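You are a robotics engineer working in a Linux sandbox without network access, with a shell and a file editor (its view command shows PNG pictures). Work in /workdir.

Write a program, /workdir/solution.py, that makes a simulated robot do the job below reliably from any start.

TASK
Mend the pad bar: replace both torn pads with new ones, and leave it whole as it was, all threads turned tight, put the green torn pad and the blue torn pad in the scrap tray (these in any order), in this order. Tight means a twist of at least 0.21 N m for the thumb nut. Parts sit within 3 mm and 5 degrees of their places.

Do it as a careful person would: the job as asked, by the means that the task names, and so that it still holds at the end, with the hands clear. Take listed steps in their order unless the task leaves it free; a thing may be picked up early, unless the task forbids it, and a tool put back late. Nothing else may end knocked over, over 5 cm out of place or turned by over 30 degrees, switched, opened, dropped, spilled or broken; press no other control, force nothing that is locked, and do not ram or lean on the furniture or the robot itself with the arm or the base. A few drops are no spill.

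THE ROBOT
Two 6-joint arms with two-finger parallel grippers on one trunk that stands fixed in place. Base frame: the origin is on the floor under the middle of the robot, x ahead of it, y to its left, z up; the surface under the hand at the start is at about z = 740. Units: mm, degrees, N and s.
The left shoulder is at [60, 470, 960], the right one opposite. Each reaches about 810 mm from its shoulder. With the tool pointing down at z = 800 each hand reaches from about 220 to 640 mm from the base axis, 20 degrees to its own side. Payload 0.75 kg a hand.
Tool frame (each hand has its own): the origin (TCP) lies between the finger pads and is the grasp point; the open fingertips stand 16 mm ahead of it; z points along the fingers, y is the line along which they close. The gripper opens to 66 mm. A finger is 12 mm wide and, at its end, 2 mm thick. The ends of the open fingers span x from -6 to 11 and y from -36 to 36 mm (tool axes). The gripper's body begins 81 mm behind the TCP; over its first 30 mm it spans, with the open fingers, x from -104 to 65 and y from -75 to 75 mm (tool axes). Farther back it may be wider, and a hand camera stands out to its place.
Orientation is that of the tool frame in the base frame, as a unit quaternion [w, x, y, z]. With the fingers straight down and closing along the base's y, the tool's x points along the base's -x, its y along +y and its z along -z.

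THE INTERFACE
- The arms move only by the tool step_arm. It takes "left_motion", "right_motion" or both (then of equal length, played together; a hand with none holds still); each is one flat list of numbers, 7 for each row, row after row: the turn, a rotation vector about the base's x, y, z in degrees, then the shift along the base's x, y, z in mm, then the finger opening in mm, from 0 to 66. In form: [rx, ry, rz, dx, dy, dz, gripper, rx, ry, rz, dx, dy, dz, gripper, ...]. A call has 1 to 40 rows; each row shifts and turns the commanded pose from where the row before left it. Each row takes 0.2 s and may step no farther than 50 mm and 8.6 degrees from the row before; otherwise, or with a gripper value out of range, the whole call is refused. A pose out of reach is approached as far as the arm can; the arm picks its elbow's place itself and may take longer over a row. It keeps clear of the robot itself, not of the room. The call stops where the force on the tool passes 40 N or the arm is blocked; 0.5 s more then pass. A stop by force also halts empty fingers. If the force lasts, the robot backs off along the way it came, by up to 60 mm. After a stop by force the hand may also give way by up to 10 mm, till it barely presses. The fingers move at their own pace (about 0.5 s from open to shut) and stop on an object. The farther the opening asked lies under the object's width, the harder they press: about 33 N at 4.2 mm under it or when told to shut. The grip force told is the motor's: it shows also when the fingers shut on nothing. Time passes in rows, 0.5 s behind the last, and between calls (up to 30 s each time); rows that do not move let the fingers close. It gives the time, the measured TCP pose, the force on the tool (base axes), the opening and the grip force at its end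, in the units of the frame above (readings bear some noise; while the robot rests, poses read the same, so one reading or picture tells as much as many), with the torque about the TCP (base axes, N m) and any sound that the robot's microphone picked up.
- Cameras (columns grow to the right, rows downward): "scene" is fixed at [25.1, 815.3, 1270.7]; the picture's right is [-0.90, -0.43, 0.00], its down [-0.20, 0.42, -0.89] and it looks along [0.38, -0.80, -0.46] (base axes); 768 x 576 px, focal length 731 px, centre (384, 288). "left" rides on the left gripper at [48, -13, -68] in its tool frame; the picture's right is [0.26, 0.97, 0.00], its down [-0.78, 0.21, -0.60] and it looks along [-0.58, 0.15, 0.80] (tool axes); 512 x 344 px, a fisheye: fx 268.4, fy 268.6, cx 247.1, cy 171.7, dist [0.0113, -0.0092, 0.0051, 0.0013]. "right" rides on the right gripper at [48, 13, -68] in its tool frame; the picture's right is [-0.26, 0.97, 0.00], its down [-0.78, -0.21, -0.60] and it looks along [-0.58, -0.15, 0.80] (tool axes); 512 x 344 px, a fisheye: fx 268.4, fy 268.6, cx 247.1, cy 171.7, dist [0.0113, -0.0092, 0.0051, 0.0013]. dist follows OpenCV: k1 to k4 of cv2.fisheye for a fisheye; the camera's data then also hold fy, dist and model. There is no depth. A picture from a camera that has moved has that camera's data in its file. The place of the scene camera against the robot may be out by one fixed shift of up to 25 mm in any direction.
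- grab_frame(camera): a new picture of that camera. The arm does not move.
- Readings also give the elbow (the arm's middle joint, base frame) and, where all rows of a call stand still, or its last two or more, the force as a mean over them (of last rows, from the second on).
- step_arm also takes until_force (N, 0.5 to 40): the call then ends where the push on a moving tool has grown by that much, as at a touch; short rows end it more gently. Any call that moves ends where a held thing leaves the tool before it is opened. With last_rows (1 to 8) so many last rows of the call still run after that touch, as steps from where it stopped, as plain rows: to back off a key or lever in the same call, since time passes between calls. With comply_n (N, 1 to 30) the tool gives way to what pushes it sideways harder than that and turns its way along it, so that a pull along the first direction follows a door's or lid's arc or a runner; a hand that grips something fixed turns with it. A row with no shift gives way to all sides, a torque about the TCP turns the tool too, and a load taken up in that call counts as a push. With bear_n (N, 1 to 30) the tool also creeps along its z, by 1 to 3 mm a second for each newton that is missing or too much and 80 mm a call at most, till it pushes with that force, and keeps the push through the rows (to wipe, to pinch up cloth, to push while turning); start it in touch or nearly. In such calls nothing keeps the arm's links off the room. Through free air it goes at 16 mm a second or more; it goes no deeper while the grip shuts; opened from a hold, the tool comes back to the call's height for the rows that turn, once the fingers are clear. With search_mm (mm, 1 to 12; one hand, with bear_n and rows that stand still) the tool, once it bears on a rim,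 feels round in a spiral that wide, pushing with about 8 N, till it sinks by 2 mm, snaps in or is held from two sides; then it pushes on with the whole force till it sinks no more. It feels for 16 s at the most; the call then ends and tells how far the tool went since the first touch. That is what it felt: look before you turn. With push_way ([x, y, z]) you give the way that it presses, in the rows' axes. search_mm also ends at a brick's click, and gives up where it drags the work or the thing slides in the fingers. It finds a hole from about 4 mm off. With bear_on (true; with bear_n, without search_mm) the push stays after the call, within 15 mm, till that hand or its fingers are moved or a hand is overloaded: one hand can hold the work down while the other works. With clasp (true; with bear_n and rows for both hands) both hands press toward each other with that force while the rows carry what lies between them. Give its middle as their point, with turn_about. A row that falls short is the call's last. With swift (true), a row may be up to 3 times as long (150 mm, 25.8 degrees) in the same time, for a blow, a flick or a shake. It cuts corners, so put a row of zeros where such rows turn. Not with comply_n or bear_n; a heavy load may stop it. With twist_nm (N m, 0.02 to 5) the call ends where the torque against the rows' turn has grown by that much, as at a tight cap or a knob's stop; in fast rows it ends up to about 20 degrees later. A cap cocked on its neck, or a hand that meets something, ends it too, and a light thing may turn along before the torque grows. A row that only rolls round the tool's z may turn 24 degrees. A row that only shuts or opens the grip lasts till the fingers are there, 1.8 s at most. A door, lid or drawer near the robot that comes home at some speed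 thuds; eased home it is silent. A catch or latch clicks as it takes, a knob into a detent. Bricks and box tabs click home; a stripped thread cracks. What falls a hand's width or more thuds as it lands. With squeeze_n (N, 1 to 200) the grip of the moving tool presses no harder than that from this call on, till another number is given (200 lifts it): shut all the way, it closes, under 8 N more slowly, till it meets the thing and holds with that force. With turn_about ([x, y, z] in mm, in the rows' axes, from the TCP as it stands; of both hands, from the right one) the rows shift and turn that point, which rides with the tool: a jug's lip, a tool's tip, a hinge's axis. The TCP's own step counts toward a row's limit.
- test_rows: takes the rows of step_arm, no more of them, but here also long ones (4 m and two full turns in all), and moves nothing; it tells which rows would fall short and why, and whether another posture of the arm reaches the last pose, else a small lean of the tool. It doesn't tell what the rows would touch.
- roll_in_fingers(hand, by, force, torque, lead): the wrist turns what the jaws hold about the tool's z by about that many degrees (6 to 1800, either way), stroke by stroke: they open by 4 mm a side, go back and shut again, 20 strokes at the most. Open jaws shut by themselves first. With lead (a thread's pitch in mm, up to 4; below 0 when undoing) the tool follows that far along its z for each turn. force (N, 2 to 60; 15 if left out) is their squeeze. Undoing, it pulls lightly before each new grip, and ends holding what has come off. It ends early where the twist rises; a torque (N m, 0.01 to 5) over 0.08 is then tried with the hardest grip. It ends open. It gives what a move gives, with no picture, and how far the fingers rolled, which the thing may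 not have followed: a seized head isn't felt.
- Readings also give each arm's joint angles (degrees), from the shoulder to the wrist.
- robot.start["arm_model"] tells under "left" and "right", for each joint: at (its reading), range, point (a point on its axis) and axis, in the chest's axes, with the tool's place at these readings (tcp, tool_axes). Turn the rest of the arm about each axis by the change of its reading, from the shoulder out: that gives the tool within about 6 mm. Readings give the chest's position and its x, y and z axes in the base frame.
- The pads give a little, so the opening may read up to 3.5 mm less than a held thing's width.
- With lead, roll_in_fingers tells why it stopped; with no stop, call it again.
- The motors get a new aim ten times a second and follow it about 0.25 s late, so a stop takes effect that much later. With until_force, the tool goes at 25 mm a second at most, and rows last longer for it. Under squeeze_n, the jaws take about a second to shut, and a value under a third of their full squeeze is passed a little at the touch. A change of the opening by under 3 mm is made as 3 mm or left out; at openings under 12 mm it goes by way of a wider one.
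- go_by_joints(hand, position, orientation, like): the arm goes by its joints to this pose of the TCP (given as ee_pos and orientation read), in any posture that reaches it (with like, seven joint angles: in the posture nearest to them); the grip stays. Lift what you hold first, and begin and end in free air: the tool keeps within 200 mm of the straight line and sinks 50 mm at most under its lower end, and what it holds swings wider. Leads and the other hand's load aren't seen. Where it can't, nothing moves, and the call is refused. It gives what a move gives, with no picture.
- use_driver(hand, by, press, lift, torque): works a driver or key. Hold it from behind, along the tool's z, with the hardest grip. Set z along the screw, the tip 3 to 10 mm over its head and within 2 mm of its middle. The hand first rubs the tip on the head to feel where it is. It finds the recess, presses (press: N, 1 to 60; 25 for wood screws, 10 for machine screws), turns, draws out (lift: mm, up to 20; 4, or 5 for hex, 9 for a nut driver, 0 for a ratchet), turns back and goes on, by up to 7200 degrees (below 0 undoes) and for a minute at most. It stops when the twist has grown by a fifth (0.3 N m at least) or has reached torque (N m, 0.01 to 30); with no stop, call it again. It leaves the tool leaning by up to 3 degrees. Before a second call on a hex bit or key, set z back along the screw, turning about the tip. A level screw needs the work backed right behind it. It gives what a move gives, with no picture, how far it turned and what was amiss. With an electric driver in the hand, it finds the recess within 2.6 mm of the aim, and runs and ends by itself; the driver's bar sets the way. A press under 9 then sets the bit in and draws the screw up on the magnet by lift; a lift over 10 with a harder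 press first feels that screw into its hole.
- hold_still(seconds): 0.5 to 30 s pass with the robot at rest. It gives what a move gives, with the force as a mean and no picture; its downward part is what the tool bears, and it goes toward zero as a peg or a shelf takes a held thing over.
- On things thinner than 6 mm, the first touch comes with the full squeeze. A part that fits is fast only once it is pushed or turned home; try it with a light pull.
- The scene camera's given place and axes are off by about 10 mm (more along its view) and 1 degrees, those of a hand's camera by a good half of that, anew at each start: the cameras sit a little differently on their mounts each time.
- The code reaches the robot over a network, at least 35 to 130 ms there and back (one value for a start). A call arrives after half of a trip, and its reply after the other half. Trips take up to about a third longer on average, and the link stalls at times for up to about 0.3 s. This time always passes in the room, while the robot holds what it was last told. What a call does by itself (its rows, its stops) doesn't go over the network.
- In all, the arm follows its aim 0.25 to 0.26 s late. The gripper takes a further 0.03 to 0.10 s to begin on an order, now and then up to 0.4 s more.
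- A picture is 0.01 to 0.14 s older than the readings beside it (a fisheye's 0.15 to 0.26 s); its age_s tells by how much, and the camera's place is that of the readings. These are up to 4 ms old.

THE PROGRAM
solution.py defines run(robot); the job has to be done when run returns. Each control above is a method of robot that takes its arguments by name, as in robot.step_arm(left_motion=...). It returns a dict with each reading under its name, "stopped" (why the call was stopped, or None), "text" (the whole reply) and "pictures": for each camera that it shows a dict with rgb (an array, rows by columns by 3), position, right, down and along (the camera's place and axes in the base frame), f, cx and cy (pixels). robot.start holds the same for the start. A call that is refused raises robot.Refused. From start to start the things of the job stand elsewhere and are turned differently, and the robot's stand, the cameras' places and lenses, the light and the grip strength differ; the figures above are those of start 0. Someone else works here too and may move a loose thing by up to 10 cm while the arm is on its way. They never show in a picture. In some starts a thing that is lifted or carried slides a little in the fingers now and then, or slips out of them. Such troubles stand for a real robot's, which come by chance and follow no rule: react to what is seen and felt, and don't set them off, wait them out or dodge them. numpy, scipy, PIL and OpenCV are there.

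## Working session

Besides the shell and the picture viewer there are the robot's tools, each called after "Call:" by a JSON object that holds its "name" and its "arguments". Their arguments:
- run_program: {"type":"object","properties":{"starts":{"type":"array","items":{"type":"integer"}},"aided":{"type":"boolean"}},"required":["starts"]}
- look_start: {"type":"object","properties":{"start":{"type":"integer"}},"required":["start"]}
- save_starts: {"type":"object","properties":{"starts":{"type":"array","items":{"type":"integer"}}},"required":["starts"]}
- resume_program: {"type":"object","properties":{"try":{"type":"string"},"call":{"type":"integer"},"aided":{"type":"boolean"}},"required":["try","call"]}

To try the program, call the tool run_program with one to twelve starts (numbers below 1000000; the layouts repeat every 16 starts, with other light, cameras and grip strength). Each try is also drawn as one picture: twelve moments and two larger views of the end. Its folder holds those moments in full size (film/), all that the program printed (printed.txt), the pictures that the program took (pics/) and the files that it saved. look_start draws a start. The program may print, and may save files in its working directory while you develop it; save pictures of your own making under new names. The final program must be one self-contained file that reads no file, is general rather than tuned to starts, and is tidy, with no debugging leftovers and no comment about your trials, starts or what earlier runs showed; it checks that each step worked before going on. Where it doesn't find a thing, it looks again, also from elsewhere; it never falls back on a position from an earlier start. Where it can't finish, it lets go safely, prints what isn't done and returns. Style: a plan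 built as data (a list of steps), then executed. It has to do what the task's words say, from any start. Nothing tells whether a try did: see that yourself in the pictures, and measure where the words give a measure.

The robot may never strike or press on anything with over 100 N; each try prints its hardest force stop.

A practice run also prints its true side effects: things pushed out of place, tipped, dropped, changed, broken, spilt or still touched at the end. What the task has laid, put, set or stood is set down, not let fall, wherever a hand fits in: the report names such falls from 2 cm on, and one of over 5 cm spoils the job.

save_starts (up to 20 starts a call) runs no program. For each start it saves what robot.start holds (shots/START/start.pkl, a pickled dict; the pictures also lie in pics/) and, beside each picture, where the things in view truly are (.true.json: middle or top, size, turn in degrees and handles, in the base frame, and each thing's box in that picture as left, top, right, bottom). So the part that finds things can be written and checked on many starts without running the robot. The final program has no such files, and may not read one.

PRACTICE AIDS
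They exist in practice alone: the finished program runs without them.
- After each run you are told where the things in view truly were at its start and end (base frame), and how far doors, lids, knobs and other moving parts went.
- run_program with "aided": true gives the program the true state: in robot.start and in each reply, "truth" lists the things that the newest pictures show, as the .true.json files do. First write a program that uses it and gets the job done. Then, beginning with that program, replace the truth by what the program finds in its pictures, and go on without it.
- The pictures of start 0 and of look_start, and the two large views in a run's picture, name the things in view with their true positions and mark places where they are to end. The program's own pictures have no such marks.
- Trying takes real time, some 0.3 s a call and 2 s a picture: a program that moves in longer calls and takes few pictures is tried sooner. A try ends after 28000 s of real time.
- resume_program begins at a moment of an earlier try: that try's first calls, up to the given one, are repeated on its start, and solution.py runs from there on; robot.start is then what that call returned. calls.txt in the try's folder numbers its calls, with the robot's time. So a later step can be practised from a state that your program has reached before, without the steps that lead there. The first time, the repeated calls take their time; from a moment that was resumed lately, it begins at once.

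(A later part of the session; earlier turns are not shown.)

View /tmp/g.png

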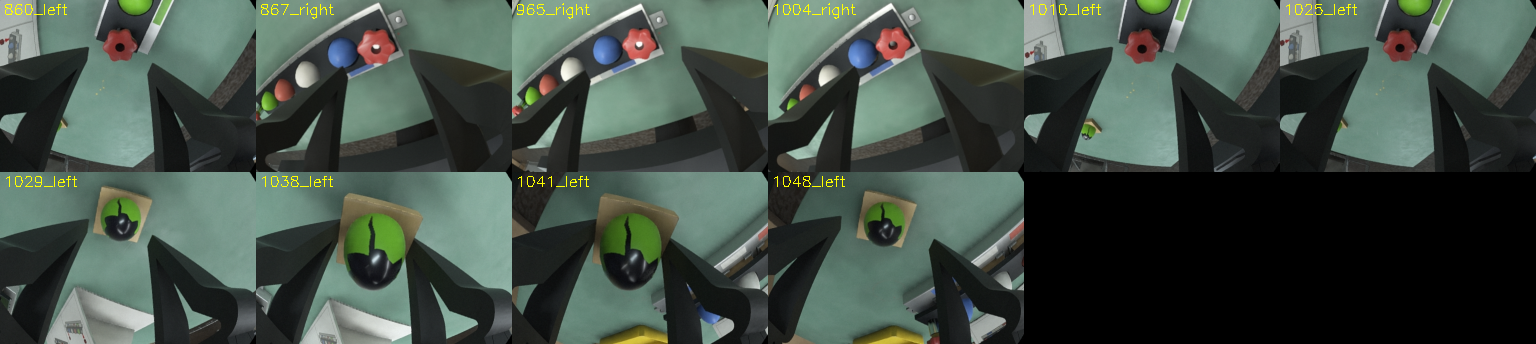

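View /tmp/g2.png

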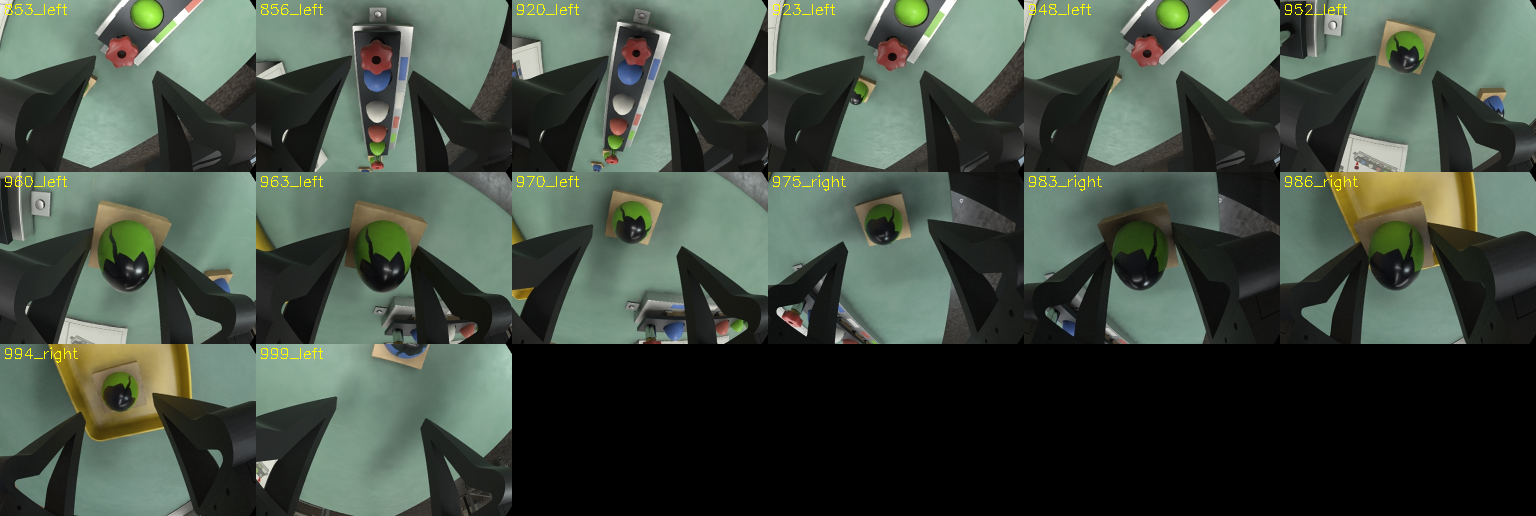

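View /tmp/g3.png

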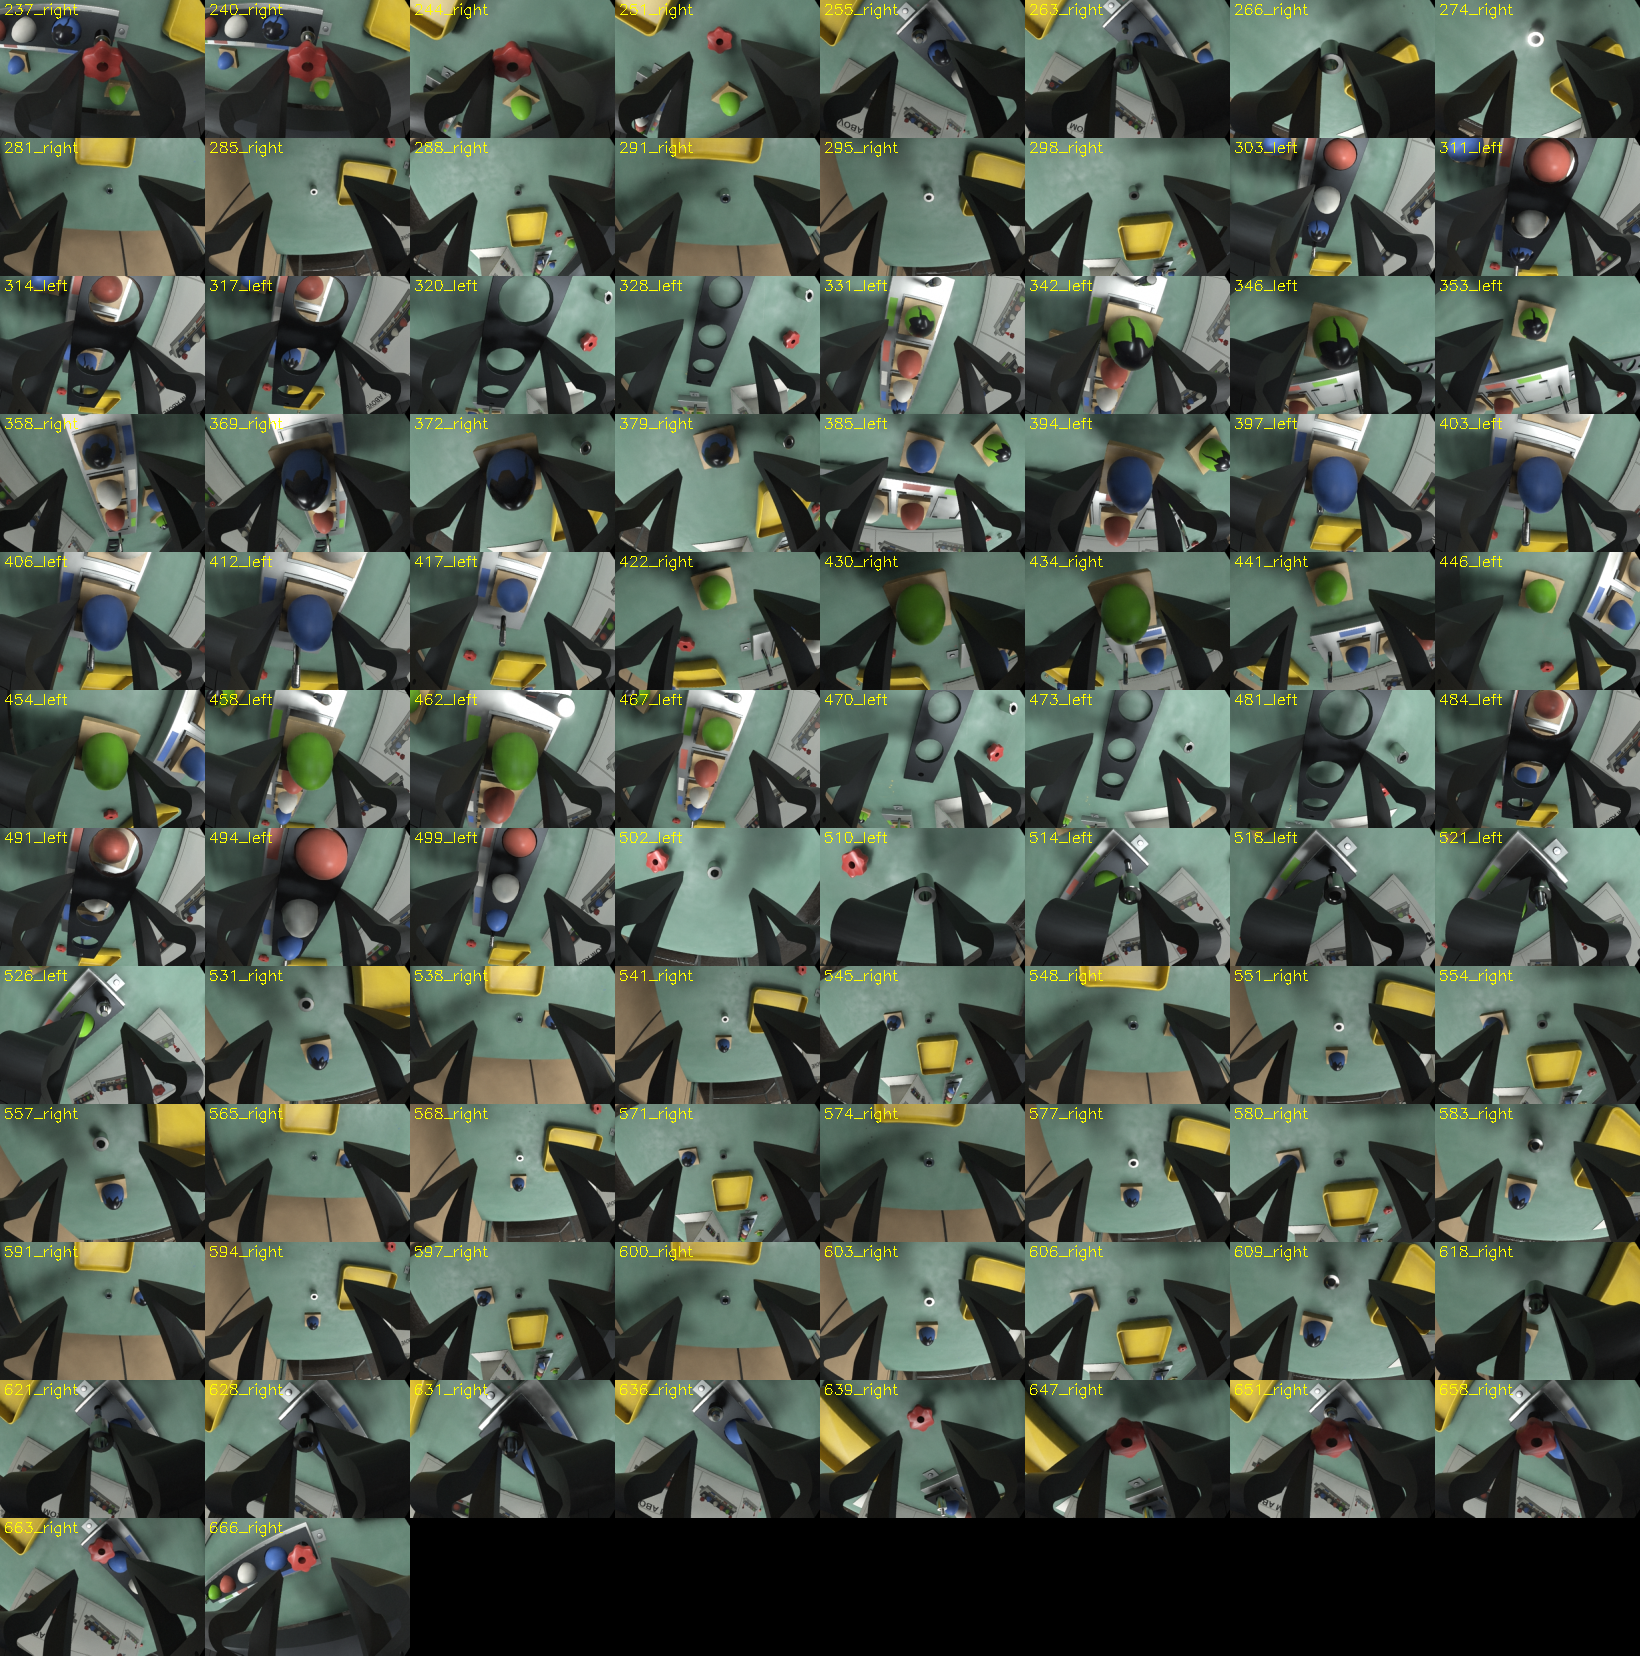

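```bash
cd /workdir && sed -n 1040,1235p solution.py; cat dev/rp.py; cat /tmp/r.py 2>/dev/null | head -60
```

```text
    def room(self, points, *left_out):
        """How far the points keep from the table, the robot's stand and the berths of the things."""
        stand = np.maximum(points[:, 0] - AREA[0, 0], points[:, 2] - STAND[1] + 30).min()
        return min([points[:, 2].min() - TABLE_Z, stand]
                   + [clearance(points, thing.bodies()) - thing.kind.berth for thing in self.standing(*left_out)])

    # ---- finding

    def landmarks(self, view):
        """The bodies whose places are sure, and all others."""
        firm = [thing for thing in self.standing() if thing.firm]
        return [body for thing in firm for body in thing.bodies()], self.bodies(*firm) + view.held()

    def localise(self, view, *options):
        """Corrects the arm that took the picture by the parts of the bar that it shows."""
        return view.arm.localise(view, *self.landmarks(view), *options)

    def flex(self, view):
        """The motion from where a hand is read to where the bar shows it: in contact, an arm bends."""
        fit = fit_bodies([view], *self.landmarks(view), view.hand[:3, 3], [3, 3, 3, 1, 1, 1], (20, 10, 5, 3, 3))
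        if fit.found < 30 or fit.share < .3:
            raise Trouble("the bar is not to be seen")
        return inv(fit.D)

    def align(self, views):
        """Ties an arm, however wrong it may be so far, to the whole bar; gives how many of the pictures showed that."""
        def sight(view):
            return search([view.update().expect([])], BASE.marks, *AREA, TABLE_Z, range(-45, 46, 3), 4)

        count = 0
        for view in sorted(views, key=lambda view: -sight(view)[1]):
            T, score = sight(view)
            if score > .45 and self.bar.T is None:
                for thing in self.things.values():
                    if thing.seat is not None and not thing.name.startswith("new"):
                        thing.T, thing.place, thing.firm = T @ thing.seat, IN_BAR, True
            if score > .45 and view.arm.doubt is DOUBT:
                view.arm.realign(self.bar.T @ inv(T))
                T = self.bar.T
            guesses = [self.bar.T @ inv(T)] * int(score > .45) + [np.eye(4)] * (view.arm.doubt is not DOUBT)
            count += any(self.localise(view, (15, 15, 10, 5, 3, 3), guess) for guess in guesses)
        return count

    def recentre(self):
        """Moves all that is reckoned so that the shoulders lie as near as can be to their given places."""
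        given, found = np.array([(arm.points[1], arm.shoulder) for arm in self.arms]).transpose(1, 0, 2) * (1, 1, 0)
        turn = heading(given[0] - given[1]) - heading(found[0] - found[1])
        D = shift(*given.mean(0)) @ yawed(turn) @ shift(*-found.mean(0))
        for arm in self.arms:
            arm.realign(D)
        for thing in self.standing():
            thing.T = D @ thing.T

    def sight(self, thing, views, low, high):
        """The pose on the table, between low and high, in which a thing suits the pictures best, and its score."""
        kind = thing.kind
        taken = footprints([other for other in self.standing(thing) if kind.radius < other.kind.radius * 1.1])
        return search([view.update().expect(self.bodies(thing)) for view in views], kind.marks, low, high, TABLE_Z,
                      kind.yaws(np.degrees(kind.grain / kind.radius)), kind.grain,
                      lambda cells: 1 - lookup(taken, cells))

    def find(self, thing, views, within=None):
        """Finds a thing that stands on the table, anywhere or within so far of where it was or seems to be."""
        kind, finds, others = thing.kind, [], self.bodies(thing) + views[0].held()
        prior = [2 * kind.grain, 2 * kind.grain, 2, .5, .5, 3 * np.degrees(kind.grain / kind.radius)]
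        for y in kind.repeats:
            low, high = AREA if within is None else apply(thing.T, Y * y)[:2] + np.c_[list(BOTH)] * within
            T, score = self.sight(thing, views, low, high)
            fit = fit_bodies(views, thing.bodies(T), others, T[:3, 3], prior, (8, 5, 3, 3))
            if score >= .45 and fit.found >= 15 and fit.share >= .3:
                finds.append((score * fit.share, fit.D @ T))
        if finds:
            self.stand(thing, max(finds, key=lambda find: find[0])[1])
        return bool(finds)

    def stand(self, thing, T):
        """Takes it that a thing stands on the table at about T. What is in the tray goes with it."""
        T = level(T if thing.T is None else thing.kind.nearest(T, thing.T), TABLE_Z)
        for other in self.standing() if thing.kind is TRAY else ():
            if other.place == IN_TRAY:
                other.T = T @ inv(thing.T) @ other.T
        thing.put(T, ON_TABLE)

    def judge(self, thing, T):
        """Takes it that a thing lies at T, and sets down what sort of place that is."""
        if thing.kind is TRAY or tilt(T) < 5 and T[2, 3] < TABLE_Z + 4 and not self.in_tray(T):
            return self.stand(thing, T)
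        off = gap(thing.kind.nearest(self.bar.T @ thing.seat, T), T)
        turn = tilt(T) if thing.kind is NUT else norm(off[3:])
        if norm(off[:2]) < 5 and turn < 2 + 300 / thing.kind.radius and abs(off[2]) < thing.kind.entry + 10:
            return thing.put(T, IN_BAR)
        scrapped = thing.name.startswith("torn") and self.in_tray(T) and T[2, 3] < TABLE_Z + 35
        thing.put(T, IN_TRAY if scrapped else ASTRAY)

    def blots(self, thing, views, low, high):
        """Upright poses at the three spots within reach that speak most for the thing's colours."""
        cells, skin = plane(low, high, 3), thing.kind.skin(self.rng)
        points = np.insert(cells, 2, TABLE_Z + thing.kind.height / 2, axis=2).reshape(-1, 3)
        tally = sum(votes(view, points, skin, partial(lookup, self.floor)).max(0) for view in views)
        tally *= np.any([norm((points - arm.shoulder)[:, :2], axis=1) < REACH[1] + 50 for arm in self.arms], 0)
        tally = cv2.GaussianBlur(np.maximum(tally, 0).reshape(cells.shape[:2]), (0, 0), thing.kind.grain).ravel()
        for _ in range(3):
            spot = points[tally.argmax()]
            tally[norm(points - spot, axis=1) < 40] = -1
            yield shift(*spot[:2], TABLE_Z)

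    def guesses(self, thing, views, low, high):
        """Poses in which the thing's colours suit the pictures: a few each upright, upside down and turned anyhow."""
        kind, rng = thing.kind, self.rng
        low, high = np.r_[low, TABLE_Z - 4], np.r_[high, TABLE_Z + STUD_TOP + kind.radius / 2 + 10]
        step = np.cbrt(np.prod(high - low) / 5e5)
        cells = np.stack(np.meshgrid(*(np.arange(a, b, step) for a, b in zip(low, high)), indexing="ij"), -1)
        shape, cells, skin, middle = cells.shape[:3], cells.reshape(-1, 3), kind.skin(rng), Z * kind.height / 2
        tallies = sum(votes(view, cells, skin, partial(lookup, self.floor)) for view in views) / len(views)
        tallies[:, cells[:, 2] < TABLE_Z - step / 2] = -1
        odds, size = np.maximum(tallies.max(0), 1e-3).astype(float) ** 4, kind.cloud[-1] - middle

        def score(poses):
            total = -poses[:, 2, 3] / 500
            for tally, points in zip(tallies, skin.values()):
                at = (points - middle) @ poses[:, :3, :3].transpose(0, 2, 1) + poses[:, None, :3, 3]
                index = np.moveaxis(np.rint((at - low) / step).astype(int), -1, 0)
                total += tally[np.ravel_multi_index(index, shape, mode="clip")].mean(1) / len(skin)
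            return total

        for parts, tipping in (((0, 0, 1, 1), 0), ((1, 1, 0, 0), 0), ((1, 1, 1, 1), 1)):
            poses = np.tile(np.eye(4), (12000, 1, 1))
            poses[:, :3, :3] = Rotation.from_quat(rng.normal(size=(len(poses), 4)) * parts).as_matrix()
            poses[:, :3, 3] = rng.choice(cells, len(poses), p=odds / odds.sum())
            turns = np.array([tipping, tipping, 1]) / np.sqrt(size @ size - size ** 2)
            poses = climb(score, poses[np.argsort(-score(poses))[:200]], turns, rng) @ shift(*-middle)
            for _ in range(3 + tipping):
                for T in poses[:1]:
                    yield kind.nearest(T, thing.T)
                    poses = poses[[norm(gap(T, kind.nearest(other, T)) / np.repeat([5, 15], 3)) > 1 for other in poses]]

    def can_rest(self, thing, T):
        """Whether a thing can lie at T: not in the table, another thing or the air, and a spacer not on its rim."""
        kind, points, others = thing.kind, apply(T, thing.kind.points), self.bodies(thing)
        low = points[:, 2].min() - TABLE_Z
        if min(low, clearance(points, others)) < -4.5 or clearance(apply(T, [Z * kind.height * .6]), others) < 0:
            return False
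        propped = clearance(apply(T, kind.cloud), self.bodies(thing, self.things["leaflet"])) < 5
        return propped or low < 4.5 and not (kind is SPACER and 12 < tilt(T) < 78)

    def rank(self, thing, views, poses):
        """Poses near these at which the thing can lie, one for each place, with their merits; the best first."""
        kind, finds, others = thing.kind, [], self.bodies(thing) + views[0].held()
        for T in poses:
            turn, flat = 3 + 150 / kind.radius, np.isclose(tilt(T), (0, 180, *kind.tips), atol=.1).any()
            prior = [3, 3, 3, 1, 1, turn] if flat else [3, 3, 3, turn, turn, turn]
            fit = fit_bodies(views, thing.bodies(T), others, apply(T, Z * kind.height / 2), prior, (6, 4, 3, 3))
            if fit.found >= 15 and fit.share > .4 and self.can_rest(thing, fit.D @ T):
                finds.append((fit.found * fit.share ** 2 * (1.3 if flat else 1), kind.nearest(fit.D @ T, thing.T)))
        finds.sort(key=lambda find: -find[0])
        return [(merit, T) for i, (merit, T) in enumerate(finds) if all(norm(gap(T, U)[:3]) > 35 for _, U in finds[:i])]

    def discover(self, thing, views, within=None):
        """The ranked poses of a thing that may lie anyhow and on anything, from pictures taken from several sides."""
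        if len(views) < 2:
            return []
        kind, views = thing.kind, [view.update().expect(self.bodies(thing)) for view in views]
        low, high = AREA if within is None else thing.middle[:2] + np.c_[list(BOTH)] * (within + kind.radius)
        low = np.array([min(max(low[0], STAND[0]), high[0] - 20), low[1]])
        poses = [thing.T, self.sight(thing, views, low, high)[0]]
        if kind.grips:
            poses += [*self.blots(thing, views, low, high), *self.guesses(thing, views, low, high)]
        return self.rank(thing, views, poses + [lie for T in poses[:6] for lie in kind.tipped(T)])

    def refit(self, thing, view, T, spread, axes=np.eye(3)):
        """The pose near T at which a picture shows the thing, or None. The spread is given along these axes."""
        axes = np.kron(np.eye(2), axes)
        prior = axes @ np.diag(np.square(spread)) @ axes.T
        starts = [T @ yawed(yaw) for yaw in ((0, 15, -15, 30) if thing.kind is NUT else [0])]
        pivot = apply(T, Z * thing.kind.pinch[2])
        spans = (20, 12, 6, 3, 3) if view.arm.load else (10, 5, 3, 3)
        hold = view.arm.hold if view.arm.load is thing else None
        others = self.bodies(thing) + (view.held() if hold is None else [])
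        fit, T = max(((fit_bodies([view], thing.bodies(start, hold), others, pivot, prior, spans), start)
                      for start in starts), key=lambda pair: pair[0].share)
        return fit.D @ T if fit.found >= 12 and fit.share > .45 else None

    def map_floor(self, views):
        like, shown = layer([view.update().expect([]) for view in views], plane(*AREA, CELL), TABLE_Z, "table")
        seen = ((like * shown).max(0) > .5).astype(np.uint8)
        known = cv2.dilate(footprints(self.standing()), np.ones((9, 9)))
        self.floor = cv2.morphologyEx(seen | known, cv2.MORPH_CLOSE, np.ones((3, 3)))
        self.floor[[0, -1]] = self.floor[:, [0, -1]] = 0

    def vacant(self, view, thing, T):
        """Whether a picture shows bare table round a place for the thing. What is not bare is taken off the map."""
        near = cv2.dilate(cover([apply(T, thing.kind.points)]), np.ones((7, 7))) > 0
        u, shown = view.expect([]).shows(np.c_[plane(*AREA, CELL)[near], np.full(near.sum(), TABLE_Z)])
        covered = shown & (cast(view, self.bodies(), u)[0] < 0) & (view.suits(u, COLOUR["table"]) < .1)
        if covered.sum() > 12:
exec(open('/workdir/dev/mm.py').read().split("if __name__=='__main__' and len(sys.argv)>1:\n  ims")[0])
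def replay(base,run,names,width=66):
    job,a,v,tr=shot(base); d=pickle.load(open(base,'rb')); M=inv(a.forward(a.q))@View(d['pic']).T; views=[]
    for n in names:
        pic=json.load(open(f'/workdir/runs/{run}/pics/{n}.json')); pic['rgb']=cv2.imread(f'/workdir/runs/{run}/pics/{n}.png')[...,::-1].copy()
        H=View(pic).T@inv(M); H[:3,:3]=Rotation.from_matrix(H[:3,:3]).as_matrix()
        q=a.posture(H); a.q=a.solve(H,q if q is not None else a.q,a.forward); a.width=width; a.robot.pic=pic; views.append(job.look(a))
    return job,a,views
if __name__=='__main__':
    job,a,views=replay('/workdir/runs/050_start117/shot0881.pkl','049_start117',[f'{n}_right' for n in (882,889,892,895,898,901,905)])
    b=job.bench; t=b.things['right nut']; b.note=lambda w,t,s,f: print(w,'%.0f'%s,f.found,'%.2f'%f.share,f.x)
    print(b.refit(t,views[0].update(),t.T,[1.5,1.5,3,2,2,10]) is not None)
    T=b.discover(t,views[1:4],150); print(gap(t.T,T)); t.put(T,ASTRAY); T=b.discover(t,views[4:],25); print(T[:3,3],tilt(T)); b.judge(t,T); print(t.place)
    v=views[0]; T=b.seat(t)@yawed(0); T=b.refit(t,v,T,[1.5,1.5,3,2,2,10])
    if T is not None:
      p,n,i,o=visible_edges(v,t.bodies(T),b.bodies(t)+v.fingers()); u=v.pixel(p); off,ok=seek_edges(v,u,n,i,o,3)
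      for uu,nn,ii,oo in zip(u[~ok],n[~ok],i[~ok],o[~ok]): print(list(COLOUR)[ii],list(COLOUR)[oo],[int(100*v.suits(uu+nn*s,ii)) for s in (-4,-3,-2,-1,0)],[int(100*v.suits(uu+nn*s,oo)) for s in (1,2,3,4)],v.img[tuple(np.rint(uu-2*nn).astype(int)[::-1])])
exec(open('/workdir/dev/mm.py').read().split("if __name__=='__main__' and len(sys.argv)>1:\n  ims")[0])
base='/workdir/runs/062_start217/shot0389.pkl'; run='061_start217'
job,a,v,tr=shot(base); d=pickle.load(open(base,'rb')); M=inv(a.forward(a.q))@View(d['pic']).T; b=job.bench; t=b.things['plate']; T0=t.T; print(T0[:3,3],heading(T0[:3,1]))
rec=[]; b.note=lambda w,t,s,f: rec.append('%.2f %d %.2f'%(s,f.found,f.share))
for n in (0,304,430,433,578,581):
    if n:
        pic=json.load(open(f'/workdir/runs/{run}/pics/{n}_left.json')); pic['rgb']=cv2.imread(f'/workdir/runs/{run}/pics/{n}_left.png')[...,::-1].copy()
        H=View(pic).T@inv(M); H[:3,:3]=Rotation.from_matrix(H[:3,:3]).as_matrix()
        a.q=a.solve(H,a.q,a.forward); a.width=66; a.robot.pic=pic
    view=job.look(a); print(n,a.p.round())
    for w,off in ((25,0),(140,0),(25,64),(25,-64)):
        t.put(T0@shift(y=off),ON_TABLE); ok=b.find(t,[view],w); print('   ',w,off,ok,rec[-1],(inv(T0)@t.T)[:2,3].round(),round(heading((inv(T0)@t.T)[:3,0])))
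    t.put(T0,ON_TABLE)
```

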